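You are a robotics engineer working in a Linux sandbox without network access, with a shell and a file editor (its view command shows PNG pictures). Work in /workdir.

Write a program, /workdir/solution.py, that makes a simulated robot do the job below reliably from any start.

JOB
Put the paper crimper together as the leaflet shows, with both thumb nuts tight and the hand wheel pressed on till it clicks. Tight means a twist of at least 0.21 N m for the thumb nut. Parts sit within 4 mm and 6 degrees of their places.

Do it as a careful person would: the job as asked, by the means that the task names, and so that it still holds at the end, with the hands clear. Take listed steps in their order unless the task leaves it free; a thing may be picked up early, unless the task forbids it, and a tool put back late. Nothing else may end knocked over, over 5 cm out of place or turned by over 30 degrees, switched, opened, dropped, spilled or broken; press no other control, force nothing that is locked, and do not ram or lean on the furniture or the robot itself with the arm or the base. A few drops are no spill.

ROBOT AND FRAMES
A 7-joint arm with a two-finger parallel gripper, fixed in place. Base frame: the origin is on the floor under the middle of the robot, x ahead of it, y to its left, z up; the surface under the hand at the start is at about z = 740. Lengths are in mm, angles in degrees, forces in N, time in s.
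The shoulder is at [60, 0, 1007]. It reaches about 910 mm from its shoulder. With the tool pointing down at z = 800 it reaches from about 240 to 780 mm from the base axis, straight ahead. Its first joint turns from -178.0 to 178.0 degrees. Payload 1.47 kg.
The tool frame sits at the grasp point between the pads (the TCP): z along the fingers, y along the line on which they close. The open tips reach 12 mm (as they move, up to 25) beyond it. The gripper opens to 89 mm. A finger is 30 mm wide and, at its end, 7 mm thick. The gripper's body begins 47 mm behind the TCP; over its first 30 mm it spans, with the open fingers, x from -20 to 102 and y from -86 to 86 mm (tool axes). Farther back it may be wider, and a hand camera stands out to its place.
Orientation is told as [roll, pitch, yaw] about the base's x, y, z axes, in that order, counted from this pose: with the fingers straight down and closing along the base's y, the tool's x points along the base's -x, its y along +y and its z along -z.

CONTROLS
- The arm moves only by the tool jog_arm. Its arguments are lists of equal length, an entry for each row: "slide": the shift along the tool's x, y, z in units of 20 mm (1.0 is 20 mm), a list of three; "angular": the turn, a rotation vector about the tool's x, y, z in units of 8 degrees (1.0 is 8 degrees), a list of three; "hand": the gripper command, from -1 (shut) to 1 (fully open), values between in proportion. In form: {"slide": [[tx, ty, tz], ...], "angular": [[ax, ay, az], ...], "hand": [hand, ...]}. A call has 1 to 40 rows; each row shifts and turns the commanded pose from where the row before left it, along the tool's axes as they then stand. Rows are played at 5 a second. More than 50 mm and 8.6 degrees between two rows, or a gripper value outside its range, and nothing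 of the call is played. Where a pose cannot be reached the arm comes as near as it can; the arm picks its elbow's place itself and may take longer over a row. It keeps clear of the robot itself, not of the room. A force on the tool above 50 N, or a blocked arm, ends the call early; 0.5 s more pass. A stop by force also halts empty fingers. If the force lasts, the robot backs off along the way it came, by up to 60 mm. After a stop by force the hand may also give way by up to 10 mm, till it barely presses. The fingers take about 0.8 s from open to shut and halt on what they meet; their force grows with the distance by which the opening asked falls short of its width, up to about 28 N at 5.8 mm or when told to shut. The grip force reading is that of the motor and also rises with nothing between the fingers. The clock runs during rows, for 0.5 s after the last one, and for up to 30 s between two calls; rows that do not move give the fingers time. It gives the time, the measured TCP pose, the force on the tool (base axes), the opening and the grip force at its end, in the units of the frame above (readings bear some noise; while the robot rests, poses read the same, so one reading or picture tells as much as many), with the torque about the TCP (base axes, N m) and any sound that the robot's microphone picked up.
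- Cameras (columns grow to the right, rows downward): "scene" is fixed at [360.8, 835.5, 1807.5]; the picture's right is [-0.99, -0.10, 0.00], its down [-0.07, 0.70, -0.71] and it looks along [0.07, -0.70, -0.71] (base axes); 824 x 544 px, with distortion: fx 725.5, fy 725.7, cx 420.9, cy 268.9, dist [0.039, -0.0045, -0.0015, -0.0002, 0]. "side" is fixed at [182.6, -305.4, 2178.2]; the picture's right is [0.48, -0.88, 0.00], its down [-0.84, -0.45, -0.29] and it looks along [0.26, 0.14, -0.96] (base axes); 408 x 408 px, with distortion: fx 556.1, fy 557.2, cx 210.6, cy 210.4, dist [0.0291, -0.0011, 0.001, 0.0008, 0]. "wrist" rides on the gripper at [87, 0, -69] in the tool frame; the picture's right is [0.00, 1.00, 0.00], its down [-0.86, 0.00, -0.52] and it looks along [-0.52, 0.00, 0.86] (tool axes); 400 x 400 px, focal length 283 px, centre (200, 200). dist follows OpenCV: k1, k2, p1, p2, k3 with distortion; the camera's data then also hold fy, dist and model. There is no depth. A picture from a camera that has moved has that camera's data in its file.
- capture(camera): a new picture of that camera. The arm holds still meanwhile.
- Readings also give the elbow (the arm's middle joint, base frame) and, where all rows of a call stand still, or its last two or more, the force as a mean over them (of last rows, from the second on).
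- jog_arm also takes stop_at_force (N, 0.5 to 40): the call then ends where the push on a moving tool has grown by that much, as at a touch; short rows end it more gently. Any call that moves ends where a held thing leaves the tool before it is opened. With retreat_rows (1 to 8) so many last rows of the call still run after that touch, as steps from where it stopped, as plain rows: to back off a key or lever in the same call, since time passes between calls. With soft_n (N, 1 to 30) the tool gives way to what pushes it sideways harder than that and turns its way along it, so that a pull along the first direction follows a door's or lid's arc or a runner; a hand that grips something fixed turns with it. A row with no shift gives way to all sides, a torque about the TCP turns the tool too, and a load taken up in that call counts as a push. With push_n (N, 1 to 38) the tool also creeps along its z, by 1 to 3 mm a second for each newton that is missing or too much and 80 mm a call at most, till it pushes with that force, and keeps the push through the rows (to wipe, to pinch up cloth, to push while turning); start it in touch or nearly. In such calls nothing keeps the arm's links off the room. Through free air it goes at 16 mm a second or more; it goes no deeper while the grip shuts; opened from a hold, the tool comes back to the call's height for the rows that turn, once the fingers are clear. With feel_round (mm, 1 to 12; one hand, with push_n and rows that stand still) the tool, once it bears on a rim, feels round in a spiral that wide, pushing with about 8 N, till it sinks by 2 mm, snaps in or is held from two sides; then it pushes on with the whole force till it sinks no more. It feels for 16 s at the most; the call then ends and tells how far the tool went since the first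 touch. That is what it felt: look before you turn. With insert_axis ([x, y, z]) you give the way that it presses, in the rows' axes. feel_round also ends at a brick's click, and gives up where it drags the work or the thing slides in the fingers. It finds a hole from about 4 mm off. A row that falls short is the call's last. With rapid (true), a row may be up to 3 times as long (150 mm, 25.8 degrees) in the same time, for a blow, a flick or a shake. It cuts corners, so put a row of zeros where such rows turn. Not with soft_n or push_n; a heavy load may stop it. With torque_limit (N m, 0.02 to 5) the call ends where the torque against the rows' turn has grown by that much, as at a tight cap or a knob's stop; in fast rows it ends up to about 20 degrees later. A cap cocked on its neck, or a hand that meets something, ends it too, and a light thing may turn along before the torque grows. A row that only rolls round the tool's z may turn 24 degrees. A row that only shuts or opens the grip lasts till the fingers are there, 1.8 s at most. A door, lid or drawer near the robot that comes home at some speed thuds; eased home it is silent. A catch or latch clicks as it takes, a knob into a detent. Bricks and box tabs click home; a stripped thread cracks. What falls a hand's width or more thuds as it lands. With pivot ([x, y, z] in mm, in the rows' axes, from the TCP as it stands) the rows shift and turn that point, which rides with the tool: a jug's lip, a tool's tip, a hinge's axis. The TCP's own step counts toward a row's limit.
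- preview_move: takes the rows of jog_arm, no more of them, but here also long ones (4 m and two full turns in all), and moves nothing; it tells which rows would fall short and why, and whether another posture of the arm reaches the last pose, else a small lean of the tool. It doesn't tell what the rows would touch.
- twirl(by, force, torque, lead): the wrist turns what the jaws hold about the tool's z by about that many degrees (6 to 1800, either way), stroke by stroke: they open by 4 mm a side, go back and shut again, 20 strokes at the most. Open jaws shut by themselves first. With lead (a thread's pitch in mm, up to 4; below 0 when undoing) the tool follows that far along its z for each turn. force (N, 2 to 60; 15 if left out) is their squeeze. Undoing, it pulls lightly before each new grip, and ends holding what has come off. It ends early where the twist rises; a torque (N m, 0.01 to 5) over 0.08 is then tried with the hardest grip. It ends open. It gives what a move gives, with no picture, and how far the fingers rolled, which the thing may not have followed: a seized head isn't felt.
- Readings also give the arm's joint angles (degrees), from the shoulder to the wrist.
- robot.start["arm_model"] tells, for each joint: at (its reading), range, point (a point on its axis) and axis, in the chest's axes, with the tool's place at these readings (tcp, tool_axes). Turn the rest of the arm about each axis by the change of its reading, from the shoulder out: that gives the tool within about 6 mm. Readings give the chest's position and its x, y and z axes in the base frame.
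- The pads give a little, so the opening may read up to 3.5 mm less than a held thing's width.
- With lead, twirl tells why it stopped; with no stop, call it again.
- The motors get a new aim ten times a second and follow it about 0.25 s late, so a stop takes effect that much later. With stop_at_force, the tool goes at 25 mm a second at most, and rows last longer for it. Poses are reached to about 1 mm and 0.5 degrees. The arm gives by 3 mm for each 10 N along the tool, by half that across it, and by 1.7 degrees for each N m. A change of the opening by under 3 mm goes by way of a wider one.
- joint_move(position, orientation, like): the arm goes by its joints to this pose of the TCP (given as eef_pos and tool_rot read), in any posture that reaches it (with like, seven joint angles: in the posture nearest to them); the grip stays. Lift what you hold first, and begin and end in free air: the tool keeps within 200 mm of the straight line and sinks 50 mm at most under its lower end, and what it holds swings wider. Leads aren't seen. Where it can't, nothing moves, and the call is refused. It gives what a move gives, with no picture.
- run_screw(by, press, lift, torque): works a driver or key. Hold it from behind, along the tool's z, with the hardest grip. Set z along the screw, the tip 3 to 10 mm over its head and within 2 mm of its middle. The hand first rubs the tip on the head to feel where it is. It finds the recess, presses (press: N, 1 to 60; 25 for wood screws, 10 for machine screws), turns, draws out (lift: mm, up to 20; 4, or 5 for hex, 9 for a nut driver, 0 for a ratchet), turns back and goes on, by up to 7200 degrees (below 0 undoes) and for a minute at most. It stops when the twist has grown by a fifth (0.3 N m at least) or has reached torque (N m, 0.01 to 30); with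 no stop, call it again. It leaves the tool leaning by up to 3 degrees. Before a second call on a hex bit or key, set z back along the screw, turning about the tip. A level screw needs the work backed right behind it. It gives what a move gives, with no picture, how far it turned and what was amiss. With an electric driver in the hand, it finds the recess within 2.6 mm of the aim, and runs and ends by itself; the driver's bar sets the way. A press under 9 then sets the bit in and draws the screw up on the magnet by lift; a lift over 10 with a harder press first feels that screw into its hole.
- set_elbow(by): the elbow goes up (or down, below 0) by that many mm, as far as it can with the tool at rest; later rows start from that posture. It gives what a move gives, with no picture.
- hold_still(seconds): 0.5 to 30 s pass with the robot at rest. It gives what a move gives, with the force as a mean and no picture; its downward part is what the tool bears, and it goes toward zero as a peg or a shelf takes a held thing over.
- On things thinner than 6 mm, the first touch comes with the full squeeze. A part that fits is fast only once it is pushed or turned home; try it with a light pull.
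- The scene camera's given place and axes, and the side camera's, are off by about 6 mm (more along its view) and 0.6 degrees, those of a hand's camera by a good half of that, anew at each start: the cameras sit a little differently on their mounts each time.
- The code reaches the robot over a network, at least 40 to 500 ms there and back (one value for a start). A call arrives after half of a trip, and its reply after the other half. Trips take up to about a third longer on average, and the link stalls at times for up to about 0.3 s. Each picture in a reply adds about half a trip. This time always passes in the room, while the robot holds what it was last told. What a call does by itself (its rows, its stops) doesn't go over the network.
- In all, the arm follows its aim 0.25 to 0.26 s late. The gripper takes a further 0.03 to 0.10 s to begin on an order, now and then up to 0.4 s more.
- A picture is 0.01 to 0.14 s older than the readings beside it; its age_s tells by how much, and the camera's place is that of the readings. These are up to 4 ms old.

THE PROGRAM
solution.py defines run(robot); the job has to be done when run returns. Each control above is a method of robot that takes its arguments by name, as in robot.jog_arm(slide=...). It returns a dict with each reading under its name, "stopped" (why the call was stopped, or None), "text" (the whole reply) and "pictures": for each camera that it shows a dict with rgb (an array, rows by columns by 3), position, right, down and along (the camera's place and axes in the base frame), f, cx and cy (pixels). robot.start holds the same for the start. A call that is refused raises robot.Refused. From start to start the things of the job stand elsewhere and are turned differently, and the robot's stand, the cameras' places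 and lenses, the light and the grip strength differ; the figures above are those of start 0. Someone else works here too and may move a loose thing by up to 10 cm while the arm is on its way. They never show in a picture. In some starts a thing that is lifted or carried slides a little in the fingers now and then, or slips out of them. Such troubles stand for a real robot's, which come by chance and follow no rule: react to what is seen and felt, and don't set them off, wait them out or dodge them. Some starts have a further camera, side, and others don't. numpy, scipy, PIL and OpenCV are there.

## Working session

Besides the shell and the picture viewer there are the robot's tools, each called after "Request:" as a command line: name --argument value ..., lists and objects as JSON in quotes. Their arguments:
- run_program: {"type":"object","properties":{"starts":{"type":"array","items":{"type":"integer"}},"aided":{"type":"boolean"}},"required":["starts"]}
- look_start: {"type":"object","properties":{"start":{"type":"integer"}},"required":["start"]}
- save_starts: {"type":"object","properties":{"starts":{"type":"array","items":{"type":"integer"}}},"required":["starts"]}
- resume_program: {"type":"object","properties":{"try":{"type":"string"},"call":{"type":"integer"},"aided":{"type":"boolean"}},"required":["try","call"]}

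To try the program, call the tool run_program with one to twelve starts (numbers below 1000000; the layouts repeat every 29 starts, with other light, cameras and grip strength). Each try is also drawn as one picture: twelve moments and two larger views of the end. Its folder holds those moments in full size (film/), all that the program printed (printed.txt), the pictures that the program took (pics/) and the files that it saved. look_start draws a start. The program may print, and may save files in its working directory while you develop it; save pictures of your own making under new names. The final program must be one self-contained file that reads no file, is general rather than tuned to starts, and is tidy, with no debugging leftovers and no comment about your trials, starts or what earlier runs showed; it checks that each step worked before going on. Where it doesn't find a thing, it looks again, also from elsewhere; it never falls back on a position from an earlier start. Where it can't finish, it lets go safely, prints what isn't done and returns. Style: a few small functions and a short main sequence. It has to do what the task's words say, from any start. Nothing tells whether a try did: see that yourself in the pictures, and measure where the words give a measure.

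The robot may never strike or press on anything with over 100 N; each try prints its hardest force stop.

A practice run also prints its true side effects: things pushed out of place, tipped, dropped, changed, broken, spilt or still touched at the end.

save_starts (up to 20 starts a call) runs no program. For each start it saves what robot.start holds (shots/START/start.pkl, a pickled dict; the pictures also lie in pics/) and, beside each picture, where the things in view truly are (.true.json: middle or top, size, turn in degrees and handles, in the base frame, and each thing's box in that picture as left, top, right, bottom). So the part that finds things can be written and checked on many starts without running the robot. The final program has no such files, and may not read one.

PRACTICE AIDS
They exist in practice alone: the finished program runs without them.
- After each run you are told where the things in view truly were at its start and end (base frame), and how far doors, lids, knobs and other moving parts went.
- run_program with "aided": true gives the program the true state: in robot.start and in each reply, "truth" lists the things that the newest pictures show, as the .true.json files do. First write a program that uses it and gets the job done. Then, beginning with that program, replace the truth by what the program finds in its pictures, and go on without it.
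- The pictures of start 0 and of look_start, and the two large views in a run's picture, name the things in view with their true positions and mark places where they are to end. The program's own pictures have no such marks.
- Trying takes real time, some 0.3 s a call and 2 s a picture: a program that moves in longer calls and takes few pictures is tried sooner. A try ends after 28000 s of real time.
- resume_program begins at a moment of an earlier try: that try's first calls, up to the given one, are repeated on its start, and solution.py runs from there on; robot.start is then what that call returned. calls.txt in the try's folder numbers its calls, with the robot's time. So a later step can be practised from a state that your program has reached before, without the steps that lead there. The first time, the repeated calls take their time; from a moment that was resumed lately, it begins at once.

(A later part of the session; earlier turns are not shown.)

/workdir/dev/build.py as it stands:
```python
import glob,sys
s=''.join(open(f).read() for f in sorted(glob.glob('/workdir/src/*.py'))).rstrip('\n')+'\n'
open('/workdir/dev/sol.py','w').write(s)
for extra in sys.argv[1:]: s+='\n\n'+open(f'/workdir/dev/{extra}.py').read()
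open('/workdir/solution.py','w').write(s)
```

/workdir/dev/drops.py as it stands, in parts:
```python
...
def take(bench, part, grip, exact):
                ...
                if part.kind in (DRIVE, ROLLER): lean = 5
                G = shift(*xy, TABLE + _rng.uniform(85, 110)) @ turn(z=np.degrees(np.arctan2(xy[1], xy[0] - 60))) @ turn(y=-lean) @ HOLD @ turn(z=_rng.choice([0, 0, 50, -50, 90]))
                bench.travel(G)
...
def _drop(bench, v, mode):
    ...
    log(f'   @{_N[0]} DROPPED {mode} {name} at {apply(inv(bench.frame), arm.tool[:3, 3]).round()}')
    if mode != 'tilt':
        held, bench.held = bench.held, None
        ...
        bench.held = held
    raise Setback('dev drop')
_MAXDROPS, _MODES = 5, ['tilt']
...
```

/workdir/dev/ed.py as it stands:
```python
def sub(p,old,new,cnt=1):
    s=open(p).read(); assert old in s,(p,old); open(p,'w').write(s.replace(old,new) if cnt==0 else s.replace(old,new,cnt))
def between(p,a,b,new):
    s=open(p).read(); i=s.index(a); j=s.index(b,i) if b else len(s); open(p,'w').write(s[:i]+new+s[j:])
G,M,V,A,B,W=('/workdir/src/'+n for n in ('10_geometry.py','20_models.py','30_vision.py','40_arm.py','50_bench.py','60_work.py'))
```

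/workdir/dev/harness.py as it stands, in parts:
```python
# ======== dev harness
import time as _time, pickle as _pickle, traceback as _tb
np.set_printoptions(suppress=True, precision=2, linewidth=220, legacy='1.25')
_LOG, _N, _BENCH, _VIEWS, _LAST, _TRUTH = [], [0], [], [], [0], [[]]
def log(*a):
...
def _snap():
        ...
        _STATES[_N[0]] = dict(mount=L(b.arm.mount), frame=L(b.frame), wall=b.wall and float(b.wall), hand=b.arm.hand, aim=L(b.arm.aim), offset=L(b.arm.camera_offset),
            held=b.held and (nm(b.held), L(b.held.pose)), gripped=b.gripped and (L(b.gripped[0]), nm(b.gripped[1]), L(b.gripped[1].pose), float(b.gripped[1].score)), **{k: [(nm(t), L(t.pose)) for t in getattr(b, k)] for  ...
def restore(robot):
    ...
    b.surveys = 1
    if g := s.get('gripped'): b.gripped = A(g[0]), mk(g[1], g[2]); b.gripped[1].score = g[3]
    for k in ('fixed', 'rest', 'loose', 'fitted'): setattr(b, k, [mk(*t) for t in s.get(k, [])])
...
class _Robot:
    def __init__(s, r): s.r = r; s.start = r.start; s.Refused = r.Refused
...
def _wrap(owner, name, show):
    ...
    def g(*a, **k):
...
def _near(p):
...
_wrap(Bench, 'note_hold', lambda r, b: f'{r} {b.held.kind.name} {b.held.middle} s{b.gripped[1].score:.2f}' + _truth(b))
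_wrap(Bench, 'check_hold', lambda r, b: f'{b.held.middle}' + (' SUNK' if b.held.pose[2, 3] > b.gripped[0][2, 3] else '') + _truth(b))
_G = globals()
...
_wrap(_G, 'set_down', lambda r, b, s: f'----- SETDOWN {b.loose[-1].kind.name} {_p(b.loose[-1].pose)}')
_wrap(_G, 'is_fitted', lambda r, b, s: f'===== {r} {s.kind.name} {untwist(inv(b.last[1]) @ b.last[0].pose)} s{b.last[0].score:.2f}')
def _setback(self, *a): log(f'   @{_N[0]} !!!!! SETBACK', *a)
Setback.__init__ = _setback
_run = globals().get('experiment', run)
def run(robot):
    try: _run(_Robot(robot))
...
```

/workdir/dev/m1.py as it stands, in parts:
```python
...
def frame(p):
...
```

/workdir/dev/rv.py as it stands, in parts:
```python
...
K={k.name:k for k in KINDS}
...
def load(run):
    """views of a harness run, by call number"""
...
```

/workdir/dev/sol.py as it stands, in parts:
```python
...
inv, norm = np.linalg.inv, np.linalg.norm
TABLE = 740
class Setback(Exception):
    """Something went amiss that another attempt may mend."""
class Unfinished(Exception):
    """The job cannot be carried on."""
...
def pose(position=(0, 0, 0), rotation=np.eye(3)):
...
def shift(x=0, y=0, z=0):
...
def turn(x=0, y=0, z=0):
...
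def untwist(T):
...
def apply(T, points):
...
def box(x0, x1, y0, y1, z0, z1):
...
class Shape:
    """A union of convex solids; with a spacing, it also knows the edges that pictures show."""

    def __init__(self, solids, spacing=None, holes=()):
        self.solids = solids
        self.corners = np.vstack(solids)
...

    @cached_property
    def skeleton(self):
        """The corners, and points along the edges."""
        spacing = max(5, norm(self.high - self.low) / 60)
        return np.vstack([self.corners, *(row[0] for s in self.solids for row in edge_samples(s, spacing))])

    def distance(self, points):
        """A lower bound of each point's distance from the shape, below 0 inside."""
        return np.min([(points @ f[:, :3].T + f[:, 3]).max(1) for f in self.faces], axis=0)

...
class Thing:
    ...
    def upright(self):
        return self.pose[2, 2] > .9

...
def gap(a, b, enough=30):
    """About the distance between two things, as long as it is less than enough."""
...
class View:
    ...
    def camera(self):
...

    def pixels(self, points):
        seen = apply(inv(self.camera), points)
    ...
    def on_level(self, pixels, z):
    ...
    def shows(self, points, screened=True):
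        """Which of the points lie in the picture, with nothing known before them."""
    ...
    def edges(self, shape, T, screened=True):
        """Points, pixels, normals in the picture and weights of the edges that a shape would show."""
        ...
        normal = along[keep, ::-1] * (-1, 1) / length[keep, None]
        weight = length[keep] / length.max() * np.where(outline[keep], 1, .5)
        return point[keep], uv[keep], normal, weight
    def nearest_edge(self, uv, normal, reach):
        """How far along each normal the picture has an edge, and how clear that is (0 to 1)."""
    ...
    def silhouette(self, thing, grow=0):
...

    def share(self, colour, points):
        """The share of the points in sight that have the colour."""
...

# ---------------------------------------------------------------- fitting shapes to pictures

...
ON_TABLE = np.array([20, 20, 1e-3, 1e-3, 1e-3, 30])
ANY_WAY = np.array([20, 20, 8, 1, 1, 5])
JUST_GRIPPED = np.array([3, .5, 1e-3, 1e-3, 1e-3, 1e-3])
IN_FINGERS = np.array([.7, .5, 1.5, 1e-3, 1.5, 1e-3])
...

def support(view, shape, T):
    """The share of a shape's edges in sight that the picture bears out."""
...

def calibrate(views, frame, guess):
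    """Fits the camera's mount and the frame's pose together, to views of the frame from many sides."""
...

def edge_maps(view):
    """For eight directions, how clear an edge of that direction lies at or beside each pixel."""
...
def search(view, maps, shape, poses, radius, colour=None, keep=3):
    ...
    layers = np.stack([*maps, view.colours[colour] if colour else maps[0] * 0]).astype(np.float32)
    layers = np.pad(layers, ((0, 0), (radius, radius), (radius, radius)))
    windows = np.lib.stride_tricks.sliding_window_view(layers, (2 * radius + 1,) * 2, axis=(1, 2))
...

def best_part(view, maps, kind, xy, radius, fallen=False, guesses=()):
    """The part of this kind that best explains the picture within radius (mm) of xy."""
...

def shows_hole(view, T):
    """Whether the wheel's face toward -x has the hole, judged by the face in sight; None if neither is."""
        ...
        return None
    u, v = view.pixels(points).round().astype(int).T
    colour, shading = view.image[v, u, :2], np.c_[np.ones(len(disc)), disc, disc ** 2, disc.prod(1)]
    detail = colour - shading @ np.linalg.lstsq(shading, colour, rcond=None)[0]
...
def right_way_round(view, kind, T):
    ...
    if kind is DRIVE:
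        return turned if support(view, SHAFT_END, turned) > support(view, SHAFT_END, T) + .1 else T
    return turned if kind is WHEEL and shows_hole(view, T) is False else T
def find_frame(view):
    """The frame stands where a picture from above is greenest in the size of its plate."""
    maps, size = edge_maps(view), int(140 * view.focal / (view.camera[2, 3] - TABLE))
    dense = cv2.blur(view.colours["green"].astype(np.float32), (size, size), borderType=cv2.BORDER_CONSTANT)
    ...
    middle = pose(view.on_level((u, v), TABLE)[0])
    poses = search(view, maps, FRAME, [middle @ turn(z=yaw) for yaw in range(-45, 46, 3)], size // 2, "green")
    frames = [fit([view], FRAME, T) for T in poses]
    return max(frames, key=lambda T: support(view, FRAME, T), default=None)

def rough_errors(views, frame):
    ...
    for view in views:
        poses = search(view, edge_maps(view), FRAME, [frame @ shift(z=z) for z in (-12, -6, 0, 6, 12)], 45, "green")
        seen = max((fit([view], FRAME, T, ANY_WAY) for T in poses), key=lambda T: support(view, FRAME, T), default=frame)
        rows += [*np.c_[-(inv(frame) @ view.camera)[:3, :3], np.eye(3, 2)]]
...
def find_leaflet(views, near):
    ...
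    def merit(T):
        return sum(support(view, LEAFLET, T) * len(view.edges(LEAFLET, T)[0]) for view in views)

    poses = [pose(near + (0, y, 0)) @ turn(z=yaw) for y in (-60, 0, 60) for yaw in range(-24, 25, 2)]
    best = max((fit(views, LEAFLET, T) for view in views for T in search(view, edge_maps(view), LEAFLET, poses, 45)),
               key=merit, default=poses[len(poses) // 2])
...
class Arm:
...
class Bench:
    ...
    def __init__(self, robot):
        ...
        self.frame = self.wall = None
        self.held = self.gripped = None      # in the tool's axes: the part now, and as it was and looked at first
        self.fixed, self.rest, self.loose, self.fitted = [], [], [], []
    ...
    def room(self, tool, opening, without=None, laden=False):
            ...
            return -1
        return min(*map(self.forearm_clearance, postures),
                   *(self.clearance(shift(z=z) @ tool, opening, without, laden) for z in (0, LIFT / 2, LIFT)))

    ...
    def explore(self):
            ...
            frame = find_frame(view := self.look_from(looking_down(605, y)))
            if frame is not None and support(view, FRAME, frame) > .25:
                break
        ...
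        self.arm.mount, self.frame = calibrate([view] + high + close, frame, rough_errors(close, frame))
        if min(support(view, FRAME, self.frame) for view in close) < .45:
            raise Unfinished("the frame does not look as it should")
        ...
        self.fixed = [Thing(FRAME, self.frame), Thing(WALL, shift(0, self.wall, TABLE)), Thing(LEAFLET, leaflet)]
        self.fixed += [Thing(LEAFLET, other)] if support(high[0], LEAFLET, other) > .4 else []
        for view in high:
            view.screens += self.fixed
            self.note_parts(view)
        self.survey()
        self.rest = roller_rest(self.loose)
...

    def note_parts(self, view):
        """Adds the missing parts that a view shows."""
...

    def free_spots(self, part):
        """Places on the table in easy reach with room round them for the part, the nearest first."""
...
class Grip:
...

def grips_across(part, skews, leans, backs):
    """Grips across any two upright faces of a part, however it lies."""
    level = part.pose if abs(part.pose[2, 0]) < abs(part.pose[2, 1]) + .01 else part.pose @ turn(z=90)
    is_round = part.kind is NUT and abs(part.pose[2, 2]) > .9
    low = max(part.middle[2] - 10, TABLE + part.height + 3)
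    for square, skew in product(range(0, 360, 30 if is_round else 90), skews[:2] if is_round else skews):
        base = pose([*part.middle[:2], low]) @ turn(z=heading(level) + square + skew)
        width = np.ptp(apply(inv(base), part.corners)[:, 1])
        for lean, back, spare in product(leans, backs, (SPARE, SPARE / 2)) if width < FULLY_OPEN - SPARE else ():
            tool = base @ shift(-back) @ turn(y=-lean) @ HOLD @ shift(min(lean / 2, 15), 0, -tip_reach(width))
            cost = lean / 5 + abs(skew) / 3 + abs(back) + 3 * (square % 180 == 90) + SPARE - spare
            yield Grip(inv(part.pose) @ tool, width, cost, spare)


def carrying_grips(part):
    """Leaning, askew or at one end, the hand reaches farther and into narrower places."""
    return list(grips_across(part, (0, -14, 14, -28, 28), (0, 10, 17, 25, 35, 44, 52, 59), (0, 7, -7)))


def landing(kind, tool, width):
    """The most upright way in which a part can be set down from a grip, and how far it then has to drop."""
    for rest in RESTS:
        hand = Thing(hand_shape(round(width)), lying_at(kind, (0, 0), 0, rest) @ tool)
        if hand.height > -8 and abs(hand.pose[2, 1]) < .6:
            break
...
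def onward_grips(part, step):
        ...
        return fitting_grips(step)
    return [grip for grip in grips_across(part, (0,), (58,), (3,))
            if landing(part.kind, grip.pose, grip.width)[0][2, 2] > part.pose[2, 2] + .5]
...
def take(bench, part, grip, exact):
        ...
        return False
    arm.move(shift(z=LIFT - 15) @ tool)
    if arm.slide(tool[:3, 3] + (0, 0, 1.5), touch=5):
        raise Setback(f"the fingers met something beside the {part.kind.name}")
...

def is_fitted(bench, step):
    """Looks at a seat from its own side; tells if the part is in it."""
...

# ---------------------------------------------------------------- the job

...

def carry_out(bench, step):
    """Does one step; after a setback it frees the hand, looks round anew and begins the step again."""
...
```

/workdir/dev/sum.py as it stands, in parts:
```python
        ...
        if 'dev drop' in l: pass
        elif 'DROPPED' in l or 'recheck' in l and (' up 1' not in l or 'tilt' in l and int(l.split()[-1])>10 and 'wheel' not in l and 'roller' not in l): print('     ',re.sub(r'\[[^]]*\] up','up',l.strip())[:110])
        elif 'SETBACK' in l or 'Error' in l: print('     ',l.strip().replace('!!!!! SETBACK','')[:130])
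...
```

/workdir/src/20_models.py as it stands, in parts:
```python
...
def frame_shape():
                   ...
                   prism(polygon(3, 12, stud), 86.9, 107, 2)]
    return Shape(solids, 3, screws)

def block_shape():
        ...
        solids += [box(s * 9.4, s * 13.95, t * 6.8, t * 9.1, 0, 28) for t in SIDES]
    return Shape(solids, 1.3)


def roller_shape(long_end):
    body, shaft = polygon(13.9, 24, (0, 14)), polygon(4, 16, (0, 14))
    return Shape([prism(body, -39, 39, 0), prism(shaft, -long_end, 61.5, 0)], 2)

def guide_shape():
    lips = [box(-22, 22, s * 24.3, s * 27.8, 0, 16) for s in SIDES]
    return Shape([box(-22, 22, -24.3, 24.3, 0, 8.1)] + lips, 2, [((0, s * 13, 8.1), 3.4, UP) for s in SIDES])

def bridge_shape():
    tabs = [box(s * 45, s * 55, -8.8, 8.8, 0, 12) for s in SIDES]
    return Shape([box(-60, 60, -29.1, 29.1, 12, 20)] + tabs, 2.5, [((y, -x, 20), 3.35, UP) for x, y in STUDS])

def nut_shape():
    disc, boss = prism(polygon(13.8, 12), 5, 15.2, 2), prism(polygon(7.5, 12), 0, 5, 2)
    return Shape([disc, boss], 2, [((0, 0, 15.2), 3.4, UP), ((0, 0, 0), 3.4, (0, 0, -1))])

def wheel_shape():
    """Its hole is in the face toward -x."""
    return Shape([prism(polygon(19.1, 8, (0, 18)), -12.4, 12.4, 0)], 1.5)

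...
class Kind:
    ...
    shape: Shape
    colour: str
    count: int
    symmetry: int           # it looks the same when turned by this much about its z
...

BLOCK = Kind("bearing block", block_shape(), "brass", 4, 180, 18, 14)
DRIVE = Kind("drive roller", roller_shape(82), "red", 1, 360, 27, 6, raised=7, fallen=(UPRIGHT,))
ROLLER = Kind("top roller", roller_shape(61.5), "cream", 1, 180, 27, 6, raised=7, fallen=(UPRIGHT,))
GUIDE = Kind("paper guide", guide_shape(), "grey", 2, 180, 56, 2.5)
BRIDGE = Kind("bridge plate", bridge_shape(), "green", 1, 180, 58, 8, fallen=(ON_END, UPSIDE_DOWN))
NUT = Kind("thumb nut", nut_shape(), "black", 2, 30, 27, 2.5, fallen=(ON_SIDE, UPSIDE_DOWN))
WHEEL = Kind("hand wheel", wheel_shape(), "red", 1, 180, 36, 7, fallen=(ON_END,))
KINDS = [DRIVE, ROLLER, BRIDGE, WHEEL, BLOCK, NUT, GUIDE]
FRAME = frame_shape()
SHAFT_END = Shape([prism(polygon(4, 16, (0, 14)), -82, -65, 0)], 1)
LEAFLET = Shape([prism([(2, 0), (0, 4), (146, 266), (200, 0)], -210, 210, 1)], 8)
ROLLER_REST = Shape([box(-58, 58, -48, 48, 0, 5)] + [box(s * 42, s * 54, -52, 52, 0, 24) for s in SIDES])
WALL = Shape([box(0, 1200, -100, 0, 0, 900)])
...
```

View /workdir/v/a.png

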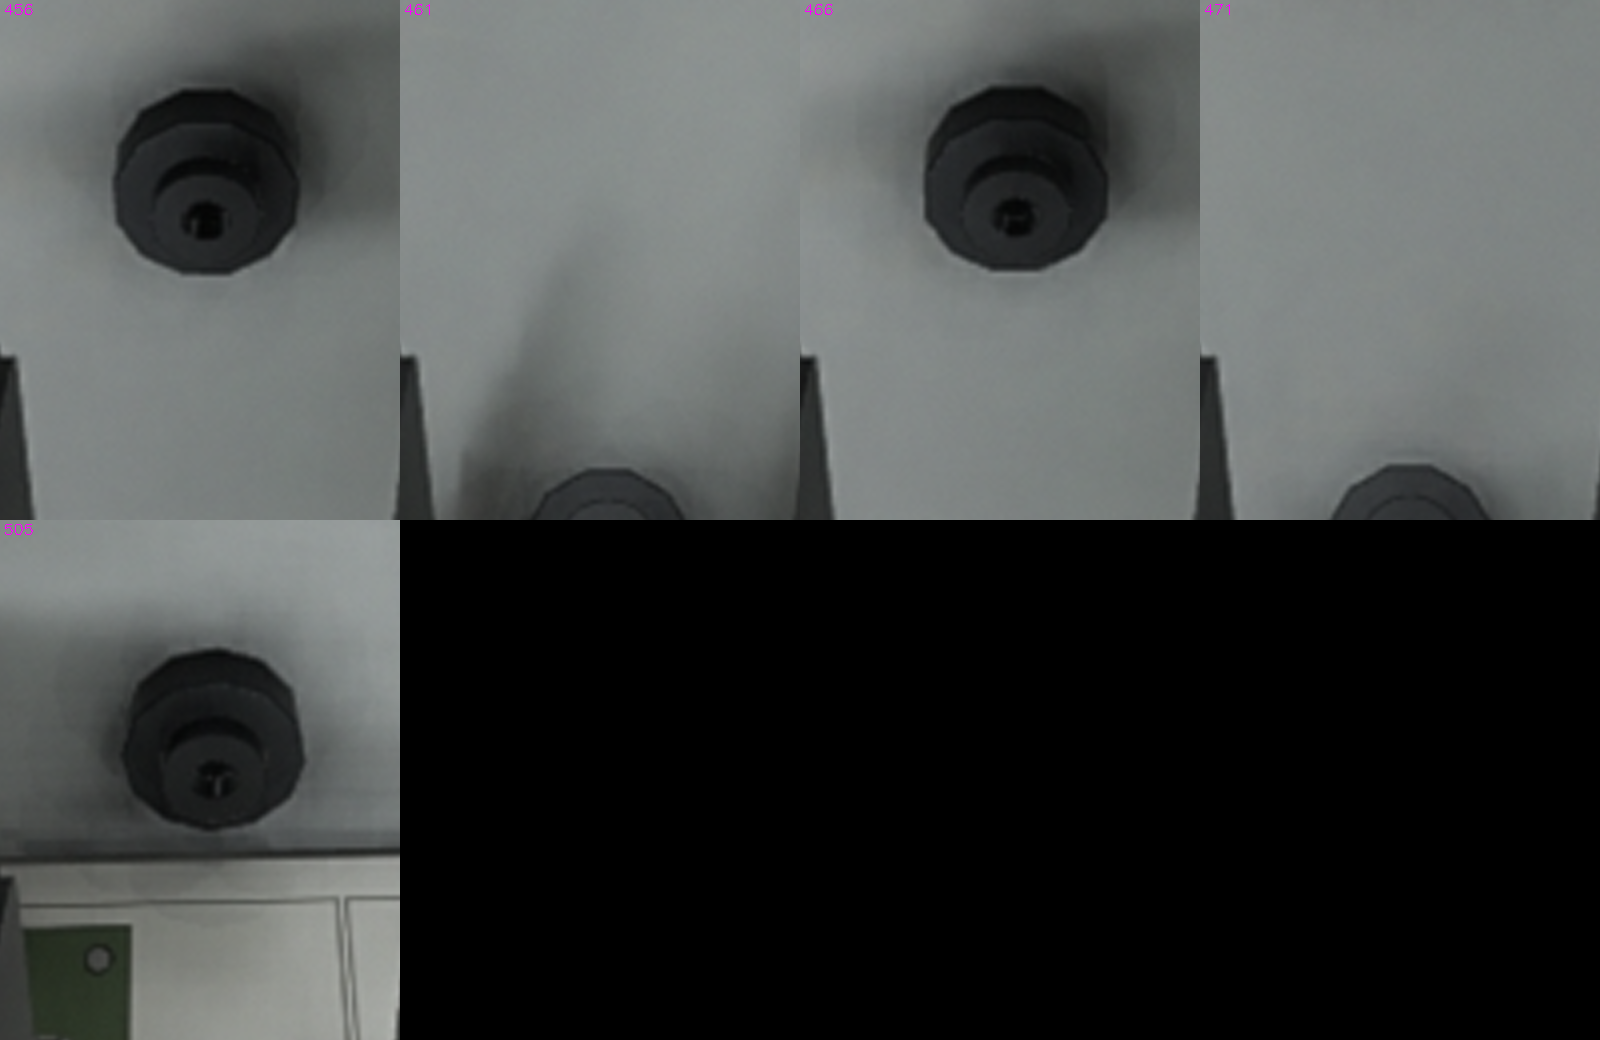

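```bash
cd /workdir; cp -r src v/src_016; python - <<'EOF'
import sys; sys.path.insert(0,'/workdir/dev')
from ed import *
# ---- geometry / models
sub(G,'''    def __init__(self, solids, spacing=None, holes=()):
        self.solids = solids''','''    def __init__(self, solids, colour=None, spacing=None, holes=()):
        self.solids, self.colour = solids, colour''')
sub(G,'return self.pose[2, 2] > .9','return self.pose[2, 2] > .997')
for old,new in [('Shape(solids, 3, screws)','Shape(solids, "green", 3, screws)'),('Shape(solids, 1.3)','Shape(solids, "brass", 1.3)'),
  ('def roller_shape(long_end)','def roller_shape(colour, long_end)'),('61.5, 0)], 2)','61.5, 0)], colour, 2)'),
  ('+ lips, 2,','+ lips, "grey", 2,'),('+ tabs, 2.5, [((y, -x, 20), 3.35, UP) for x, y in STUDS])','+ tabs, "green", 2.5, holes)'),
  ('    return Shape([box(-60, 60,','    holes = [((y, -x, 20), 3.35, UP) for x, y in STUDS]\n    return Shape([box(-60, 60,'),
  ('[disc, boss], 2,','[disc, boss], "black", 2,'),('12.4, 0)], 1.5)','12.4, 0)], "red", 1.5)'),('    colour: str\n',''),
  ('block_shape(), "brass",','block_shape(),'),('roller_shape(82), "red",','roller_shape("red", 82),'),('roller_shape(61.5), "cream",','roller_shape("cream", 61.5),'),
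  ('guide_shape(), "grey",','guide_shape(),'),('bridge_shape(), "green",','bridge_shape(),'),('nut_shape(), "black",','nut_shape(),'),('wheel_shape(), "red",','wheel_shape(),'),
  ('-82, -65, 0)], 1)','-82, -65, 0)], spacing=1)'),('-210, 210, 1)], 8)','-210, 210, 1)], spacing=8)'),('0, 24) for s in SIDES])','0, 24) for s in SIDES], "brass")')]:
    sub(M,old,new)
# ---- vision
sub(V,'''    def pixels(self, points):''','''    @cached_property
    def edge_maps(self):
        """For eight directions, how clear an edge of that direction lies at or beside each pixel."""
        dx, dy = (cv2.Sobel(self.image, cv2.CV_32F, *order) / 8 for order in ((1, 0), (0, 1)))
        xx, yy, xy = (dx * dx).sum(2), (dy * dy).sum(2), (dx * dy).sum(2)
        clarity, angle = (xx + yy) / (xx + yy + 25), np.arctan2(2 * xy, xx - yy) / 2
        return [cv2.blur(clarity * np.cos(angle - k * np.pi / 8) ** 10, (2, 2)) for k in range(8)]

    def pixels(self, points):''')
between(V,'    def share(self','# ---------------------------------------------------------------- fitting shapes','''    def sample(self, image, points):
        u, v = self.pixels(points).round().astype(int).clip(0, self.size - 1).T
        return image[v, u]


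''')
sub(V,'ANY_WAY = np.array([20, 20, 8, 1, 1, 5])','NEAR_TABLE = np.array([20, 20, 8, 1, 1, 5])\nANY_WAY = np.array([20, 20, 20, 15, 15, 30])')
between(V,'def support(','def calibrate(','''def match(views, shape, T):
    """How much of a shape's edges in sight the pictures bear out, and how much is in sight."""
    borne = total = 0
    for view in views:
        _, uv, normal, weight = view.edges(shape, T)
        if len(uv) >= 20:
            miss, clarity = view.nearest_edge(uv, normal, 2)
            borne, total = borne + weight @ (clarity * np.exp(-(miss / .9) ** 2)), total + weight.sum()
    return borne, total


def support(views, shape, T):
    borne, total = match(views, shape, T)
    return borne / max(total, 1)


def likeness(views, shape, T):
    """How well a part at this pose agrees with the pictures in outline and colour, from 0 to 1."""
    core = apply(T, shape.core)
    coloured = np.concatenate([view.sample(view.colours[shape.colour], core[view.shows(core)]) for view in views])
    return support(views, shape, T) * min(1, 2 * coloured.sum() / max(len(coloured), 1))


def best_part(views, kind, poses):
    """The part at that pose which explains most of the pictures; a plain side fits more easily than a rich one."""
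    parts = [Thing(kind.shape, T, kind, likeness(views, kind.shape, T)) for T in poses]
    return max(parts, key=lambda part: (part.score - .3) * match(views, kind.shape, part.pose)[1], default=None)


''')
between(V,'def edge_maps(view):','    layers = np.pad','''def search(view, shape, poses, radius, keep=3):
    """Slides the shape's edges at each of the poses over the picture; gives the best placings."""
    layers = np.float32([*view.edge_maps, view.colours.get(shape.colour, 0 * view.edge_maps[0])])
''')
between(V,'def best_part(view, maps','def shows_hole','''def placings(view, kind, T, radius):
    """The likeliest poses of a part that rests as at T, but at any heading and up to radius (mm) away."""
    middle = apply(T, kind.shape.middle)
    scale = view.focal / norm(view.camera[:3, 3] - middle)
    step = min(10, np.degrees(4.5 / (scale * kind.shape.high[0])))
    yaws = np.arange(0, kind.symmetry if abs(T[2, 2]) > .99 else 360, step)
    poses = [pose(middle) @ turn(z=yaw) @ pose(-middle) @ T for yaw in yaws]
    return search(view, kind.shape, poses, int(radius * scale) + 1)


def part_on_table(views, kind, xy, radius, fallen, guesses=()):
    """The best part of a kind that lies on the table round xy, or at one of the guesses."""
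    rests = (None, *kind.fallen) if fallen else (None,)
    poses = [T for rest in rests for T in placings(views[0], kind, lying_at(kind, xy, 0, rest), radius)]
    return best_part(views, kind, [fit(views, kind.shape, T) for T in (*guesses, *poses)])


def find_parts(views, kinds, free, fallen):
    """All likely parts of these kinds on the table, among the free pixels of the first view."""
    view, found = views[0], []
    scale = view.focal / (view.camera[2, 3] - TABLE)
    for kind in kinds:
        colour, size = kind.shape.colour, min((kind.shape.high - kind.shape.low)[:2]) * scale
        cue = 2 * np.max(view.edge_maps, axis=0) if colour == "grey" else np.float32(view.colours[colour])
        left = free.copy()
        for _ in range(kind.count + 5):
            dense = cv2.GaussianBlur(cue * left, (0, 0), .45 * size)
            v, u = np.unravel_index((dense * left).argmax(), dense.shape)
            if dense[v, u] < .15:
                break
            xy = view.on_level((u, v), TABLE + kind.raised + kind.shape.middle[2])[0, :2]
            part = part_on_table(views, kind, xy, 6 + .6 * kind.shape.high[0], fallen)
            left &= cv2.circle(np.ones(left.shape, np.uint8), (int(u), int(v)), int(.6 * size), 0, -1) > 0
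            if part and part.score > .3:
                part.score *= view.shows(apply(part.pose, kind.shape.core)).mean()
                left &= ~view.silhouette(part, 3)
                found.append(part)
                if part.score > .5:
                    free = free & ~view.silhouette(part, 3)
    return found


def odd_spot(views, shape, xy, known):
    """The point round xy at which the views show most of the shape's colour that no known thing accounts for."""
    grid, votes = np.mgrid[-100:101:4, -100:101:4, 6:120:4].reshape(3, -1).T + (*xy, TABLE), 1
    for view in views:
        odd = view.colours[shape.colour].copy()
        if shape.colour == "grey":
            odd &= np.any([view.silhouette(thing) for thing in known], axis=0)
        for thing in known:
            if thing.shape.colour in (shape.colour, None):
                odd &= ~view.silhouette(thing, 1)
        votes = votes * (.05 + view.sample(cv2.GaussianBlur(np.float32(odd), (0, 0), .6 * shape.high[0]), grid))
    return grid[votes.argmax()]


def find_stray(views, kind, spot, guesses):
    """The best part of a kind that lies any way, on or against other things: near a spot or one of the guesses."""
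    tilts = [turn(), turn(y=30), turn(y=-30)] + ([] if kind in (DRIVE, ROLLER, WHEEL) else [turn(x=35), turn(x=-35)])
    starts = [pose(spot) @ tilt @ rest @ pose(-kind.shape.middle) for tilt in tilts for rest in (UPRIGHT, *kind.fallen)]
    poses = [T for view in views for start in starts + guesses for T in placings(view, kind, start, kind.shape.high[0])[:1]]
    return best_part(views, kind, [fit(views, kind.shape, T, ANY_WAY, reaches=(10, 8, 6, 4, 3, 2, 2, 1.5, 1.5))
                                   for T in guesses + poses])


''')
sub(V,'''    u, v = view.pixels(points).round().astype(int).T
    colour, shading = view.image[v, u, :2], np.c_''','''    colour, shading = view.sample(view.image, points)[:, :2], np.c_''')
sub(V,'support(view, SHAFT_END, turned) > support(view, SHAFT_END, T)','support([view], SHAFT_END, turned) > support([view], SHAFT_END, T)')
sub(V,'    maps, size = edge_maps(view), int(140','    size = int(140')
sub(V,'search(view, maps, FRAME, [middle @ turn(z=yaw) for yaw in range(-45, 46, 3)], size // 2, "green")','search(view, FRAME, [middle @ turn(z=yaw) for yaw in range(-45, 46, 3)], size // 2)')
sub(V,'support(view, FRAME, T)','support([view], FRAME, T)',0)
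sub(V,'''search(view, edge_maps(view), FRAME, [frame @ shift(z=z) for z in (-12, -6, 0, 6, 12)], 45, "green")
        seen = max((fit([view], FRAME, T, ANY_WAY) for T in poses), key=lambda T: support([view], FRAME, T), default=frame)''',
'''search(view, FRAME, [frame @ shift(z=z) for z in (-12, -6, 0, 6, 12)], 45)
        poses = [fit([view], FRAME, T, NEAR_TABLE) for T in poses]
        seen = max(poses, key=lambda T: support([view], FRAME, T), default=frame)''')
sub(V,'        return sum(support(view, LEAFLET, T) * len(view.edges(LEAFLET, T)[0]) for view in views)','        return match(views, LEAFLET, T)[0]')
sub(V,'search(view, edge_maps(view), LEAFLET, poses, 45)','search(view, LEAFLET, poses, 45)')
sub(V,'weight = length[keep] / length.max() *','weight = length[keep] / length.max(initial=.01) *')
# ---- bench
sub(B,"# in the tool's axes: the part now, and as it was and looked at first","# in the tool's axes: the part, and how it looked when it was gripped")
sub(B,'''        return min(*map(self.forearm_clearance, postures),
''','''        stretch = .7 * (min(joints[3] for joints in postures) - 28)
        return min(stretch, *map(self.forearm_clearance, postures),
''')
sub(B,'support(view, FRAME, frame) > .25','support([view], FRAME, frame) > .25')
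sub(B,'if min(support(view, FRAME, self.frame) for view in close) < .45:','if support(close, FRAME, self.frame) < .45:')
sub(B,'support(high[0], LEAFLET, other)','support(high[:1], LEAFLET, other)')
sub(B,'''            self.note_parts(view)
        self.survey()''','''            self.note_parts([view])
        self.survey(self.frame[:2, 3])''')
between(B,'    def note_parts(','    def free_spots(','''    def note(self, part):
        """Adds a part that is missing, if it is seen well and where nothing else is."""
        if part and part.score > SURE and part.kind in self.missing() and all(gap(part, t) > -2 for t in self.loose):
            self.loose.append(part)

    def note_parts(self, views):
        """Adds the missing parts that the views show on the table."""
        view = views[0]
        v, u = np.indices(view.rgb.shape[:2])
        x, y, _ = view.on_level(np.c_[u.ravel(), v.ravel()], TABLE).T.reshape(3, *u.shape)
        free = (x > 260) & (x < 1000) & (y > self.wall)
        for thing in view.screens + self.loose:
            free &= ~view.silhouette(thing, 2)
        for part in sorted(find_parts(views, self.missing(), free, self.surveys > 0), key=lambda part: -part.score):
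            self.note(part)

    def look_over(self, xy, height=360):
        """Looks straight down on a place, or as near to it as the arm can."""
        if self.arm.hand < 1:
            self.arm.open(FULLY_OPEN)
        x, y = np.clip(xy, (420, self.wall + 130), (740, 450))
        return self.look_from(looking_down(x, y, height))

    def survey(self, near):
        """Looks over the table from one place after another, each time from others, till no part is missing."""
        places = np.array(list(product((720, 490), self.frame[1, 3] + np.array([-270, -50, 170]))))
        for xy in places[np.argsort(norm(places - near, axis=1))] + 30 * np.sin(np.array([2, 3.7]) * self.surveys):
            if self.missing():
                self.note_parts([self.look_over(xy)])
        self.surveys += 1

    def inspect(self, xy, kind, guesses):
        """Looks round a place from several sides and notes anew what lies there, a part of this kind in any way."""
        views = [self.look_over(xy)]
        for yaw in np.array([150, -90, 30, 90, -150, -30]) + 7 * self.surveys:
            with suppress(Setback):
                if len(views) < 4:
                    views.append(self.look_from(shift(*xy, TABLE + 170) @ turn(z=yaw) @ shift(55) @ HOLD))
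        self.loose = [part for part in self.loose
                      if norm(part.middle[:2] - xy) > 110 or likeness(views, part.shape, part.pose) > SURE]
        self.note_parts(views)
        if kind in self.missing() and len(views) > 1:
            self.note(find_stray(views, kind, odd_spot(views, kind.shape, xy, self.things), guesses))

    def recheck(self, part):
        """Looks at a part from close by and corrects its pose; tells if it is there."""
        view, kind = self.look(), part.kind
        if view.shows(part.corners).mean() < .5:
            view = self.look_over(part.middle[:2], 260)
        seen = part_on_table([view], kind, part.middle[:2], 20, True, [part.pose])
        if seen.score < SURE - .1:
            return False
        twins = [seen.pose @ turn(z=yaw) for yaw in range(0, 360, min(kind.symmetry, 180))]
        part.pose = right_way_round(view, kind, min(twins, key=lambda T: norm(untwist(inv(part.pose) @ T)[3:])))
        return True

    def seen_in_hand(self, view, T, spread=IN_FINGERS):
        part = self.held
        T = fit([view], part.shape, view.tool @ T, spread, view.tool, (3, 2, 1.5, 1.5))
        return Thing(part.shape, inv(view.tool) @ T, part.kind, likeness([view], part.shape, T))

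    def note_hold(self):
        """Looks at the part just gripped and notes how it sits; tells if that is as it was meant."""
        view, meant = self.arm.look(), self.held
        self.held = self.seen_in_hand(view, meant.pose, JUST_GRIPPED)
        self.gripped = self.seen_in_hand(view, self.held.pose)
        return self.gripped.score > .35 and np.abs(self.held.corners - meant.corners).max() < 3

    def check_hold(self):
        """It is a setback if the part no longer sits as it did when it was gripped."""
        view, before = self.arm.look(), self.gripped
        now = max((self.seen_in_hand(view, shift(z=z) @ before.pose) for z in range(0, 13, 2)), key=lambda p: p.score)
        if now.score < .65 * before.score or np.abs(now.corners - before.corners).max() > 1.5:
            raise Setback(f"the {now.kind.name} has slid in the fingers")

''')
# ---- work
between(W,'def grips_across(','def landing(','''def grips_across(part, skews, leans, backs):
    """Grips across any two upright faces of a part, however it lies."""
    level = max((part.pose @ inv(rest) for rest in RESTS), key=lambda T: T[2, 2])
    level[:3, 3] = part.middle
    depth = min(10, apply(inv(level), part.corners)[:, 2].max() - 3)
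    is_round = part.kind is NUT and abs(part.pose[2, 2]) > .7
    for square, skew in product(range(0, 360, 30 if is_round else 90), skews[:3] if is_round else skews):
        base = level @ turn(z=square + skew) @ shift(z=-depth)
        width = np.ptp(apply(inv(base), part.corners)[:, 1])
        for lean, back, spare in product(leans, backs, (SPARE, SPARE / 2)) if width < FULLY_OPEN - SPARE else ():
            tool = base @ shift(-back) @ turn(y=-lean) @ HOLD @ shift(min(lean / 2, 15), 0, -tip_reach(width))
            cost = lean / 5 + abs(skew) / 3 + abs(back + 2) + 3 * (square % 180 == 90) + SPARE - spare
            yield Grip(inv(part.pose) @ tool, width, cost, spare)


def carrying_grips(part):
    """Leaning, askew or at one end, the hand reaches farther and into narrower places."""
    skews = [0] + [s * skew for skew in range(8, 41, 8) for s in SIDES]
    return list(grips_across(part, skews, (0, 10, 17, 25, 35, 44, 52, 59, 63), (-2, 3, 7, -8)))


''')
sub(W,'hand.height > -8 and','hand.height > -9 and')
sub(W,'(0,), (58,), (3,))','(0,), (58,), (-3, 0, 3))')
sub(W,'    arm.move(shift(z=LIFT - 15) @ tool)\n','''    if norm((arm.tool - tool)[:2, 3]) > 10 or arm.hand == 1:
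        arm.open(grip.opening)
        bench.travel(shift(z=LIFT) @ tool)
    arm.move(shift(z=LIFT - 15) @ tool)
''')
between(W,'def is_fitted(','# ---------------------------------------------------------------- the job','''def sits_in(part, seat):
    """Whether a part is within 3.5 mm and 6 degrees of a seat."""
    twins = (part.pose @ turn(z=yaw) for yaw in range(0, 360, 3 if part.kind is NUT else part.kind.symmetry))
    angle = min(norm(untwist(inv(seat) @ T)[3:]) for T in twins)
    return angle < 6 and norm(part.middle - apply(seat, part.shape.middle)) < 3.5


def check_seat(bench, step):
    """Looks at a seat from its own side; it is a setback if the part is not seen in it."""
    kind, seat = step.kind, bench.frame @ step.seat
    y = round(apply(step.seat, kind.shape.middle)[1])
    view = bench.look_from(bench.frame @ turn(z=90 * np.sign(y)) @ shift(abs(y) + 20, 0, 150) @ HOLD)
    yaws = (0, 10, 20) if kind is NUT else (0,)
    part = best_part([view], kind, [fit([view], kind.shape, seat @ turn(z=yaw), IN_SEAT) for yaw in yaws])
    if part.score < .45 or not sits_in(part, seat):
        raise Setback(f"the {kind.name} is not in its place")


''')
between(W,'def carry_out(','def run(','''def recover(bench, step):
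    """Frees the hand and looks for what has moved or fallen; tells if the step's part sits in its seat after all."""
    near, seat = bench.arm.tool[:2, 3], bench.frame @ step.seat
    guesses = [shift(z=z) @ seat for z in (0, 6, 14, 24)]
    free_hand(bench, step)
    bench.inspect(near, step.kind, guesses)
    bench.survey(near)
    for thing in bench.fixed[:1] + bench.rest:
        if step.kind in bench.missing():
            bench.inspect(thing.pose[:2, 3], step.kind, guesses)
    seated = [part for part in bench.loose if part.kind is step.kind and sits_in(part, seat)]
    bench.loose = [part for part in bench.loose if part not in seated]
    return bool(seated)


def carry_out(bench, step):
    """Does one step, and after a setback begins it again."""
    trouble = None
    for _ in range(10):
        try:
            if not (trouble and recover(bench, step)):
                fetch(bench, step)
                step.fit(bench, step)
                check_seat(bench, step)
            bench.fitted.append(Thing(step.kind.shape, bench.frame @ step.seat, step.kind))
            return
        except Setback as setback:
            trouble = setback
    raise Unfinished(trouble)


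''')
# ---- harness
H='/workdir/dev/harness.py'
sub(H,"gripped=b.gripped and (L(b.gripped[0]), nm(b.gripped[1]), L(b.gripped[1].pose), float(b.gripped[1].score))","gripped=b.gripped and (None, nm(b.gripped), L(b.gripped.pose), float(b.gripped.score))")
sub(H,"b.gripped = A(g[0]), mk(g[1], g[2]); b.gripped[1].score = g[3]","b.gripped = mk(g[1], g[2]); b.gripped.score = g[3]")
sub(H,"b.gripped[1].score","b.gripped.score",0)
sub(H," + (' SUNK' if b.held.pose[2, 3] > b.gripped[0][2, 3] else '')","")
between(H,"_wrap(_G, 'is_fitted'","def _setback","""_wrap(_G, 'sits_in', lambda r, p, s: f'{r} {p.kind.name} {untwist(inv(s) @ p.pose)} s{p.score:.2f}')
_wrap(_G, 'carry_out', lambda r, b, s: f'===== True {s.kind.name}')
_wrap(_G, 'find_stray', lambda r, v, k, spot, g: f'STRAY {k.name} spot {apply(inv(_BENCH[0].frame), spot).round()}' + (f' -> {apply(inv(_BENCH[0].frame), r.middle).round()} up {r.pose[2, 2]:.2f} s{r.score:.2f}' + _near(r) if r else ''))
""")
sub(H,"import time as _time,","import warnings; warnings.simplefilter('ignore', UserWarning)\nimport time as _time,")
sub('/workdir/dev/sum.py',"elif 'DROPPED' in l or","elif 'DROPPED' in l or 'STRAY' in l or")
D='/workdir/dev/drops.py'
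sub(D,"_rng.uniform(85, 110)","_rng.uniform(105, 125)")
between(D,"    if mode != 'tilt':","    raise Setback('dev drop')","")
EOF
python dev/build.py harness
cd dev; cat > t17.py <<'EOF'
from st import *
import collections
S=collections.defaultdict(list)
for d in sorted(glob.glob('../runs/015_*'))[int(sys.argv[1])::2]:
    run=d.split('/')[-1]; V=load(run); L=open(d+'/log.txt').read(); b=bench_at(run,20)
    for n,v in V.items():
        if f'@{n} note_hold True' in L:
            k=K[v.o['held'][0]]; b.held=Thing(k.shape,v.o['held'][1],k); b.arm.look=lambda:v; b.note_hold()
        elif f'@{n} check_hold' in L:
            now=max((b.seen_in_hand(v,shift(z=z)@b.gripped.pose) for z in range(0,13,2)),key=lambda p:p.score)
            S[b.held.kind.name,'SUNK' in L.split(f'@{n} check_hold')[1].split('\n')[0]].append(np.abs(now.corners-b.gripped.corners).max())
    H=list(V.values())[1:5]
    for v in H: v.mount=b.arm.mount
    print(run,(find_leaflet(H,b.frame[:3,3]+(165,0,0))-b.fixed[2].pose)[:2,3]); load.cache_clear()
for k,a in sorted(S.items()): print(k,len(a),np.sort(a)[-5:])
EOF
(python t17.py 0 > ../v/o0.txt 2>&1 &  python t17.py 1 > ../v/o1.txt 2>&1; wait); cat ../v/o0.txt ../v/o1.txt | sort
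```

```text
('bearing block', False) 45 [0.74 0.74 0.76 0.76 0.87]
('bearing block', False) 48 [0.66 0.75 0.75 0.83 0.86]
('bearing block', True) 1 [2.92]
('bridge plate', False) 12 [0.23 0.25 0.25 0.26 0.28]
('bridge plate', False) 8 [0.08 0.23 0.24 0.37 0.44]
('bridge plate', True) 2 [4.62 4.65]
('drive roller', False) 12 [0.63 0.67 0.83 1.01 1.08]
('drive roller', False) 12 [1.03 1.15 1.18 1.37 1.47]
('hand wheel', False) 10 [0.81 0.88 0.89 0.93 0.95]
('hand wheel', False) 8 [0.8  0.8  0.84 0.86 0.91]
('hand wheel', True) 2 [1.98 2.07]
('paper guide', False) 18 [0.54 0.75 0.77 0.87 0.94]
('paper guide', False) 22 [0.49 0.79 0.8  0.88 0.95]
('paper guide', True) 2 [1.96 2.08]
('paper guide', True) 2 [5.51 5.52]
('thumb nut', False) 20 [0.48 0.49 0.52 0.56 0.68]
('thumb nut', False) 22 [0.51 0.6  0.84 0.98 1.01]
('top roller', False) 10 [0.84 1.1  1.11 1.23 2.27]
('top roller', False) 12 [1.39 1.65 1.66 1.79 1.83]
015_start126 [-0. -0.]
015_start127 [-0. -0.]
015_start128 [-0.  0.]
015_start129 [-0.  0.]
015_start130 [-0.  0.]
015_start131 [-0. -0.]
015_start132 [-0. -0.]
015_start133 [0.01 0.  ]
015_start134 [ 0. -0.]
015_start135 [ 0. -0.]
015_start136 [0. 0.]
015_start139 [-0.   -0.01]
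```

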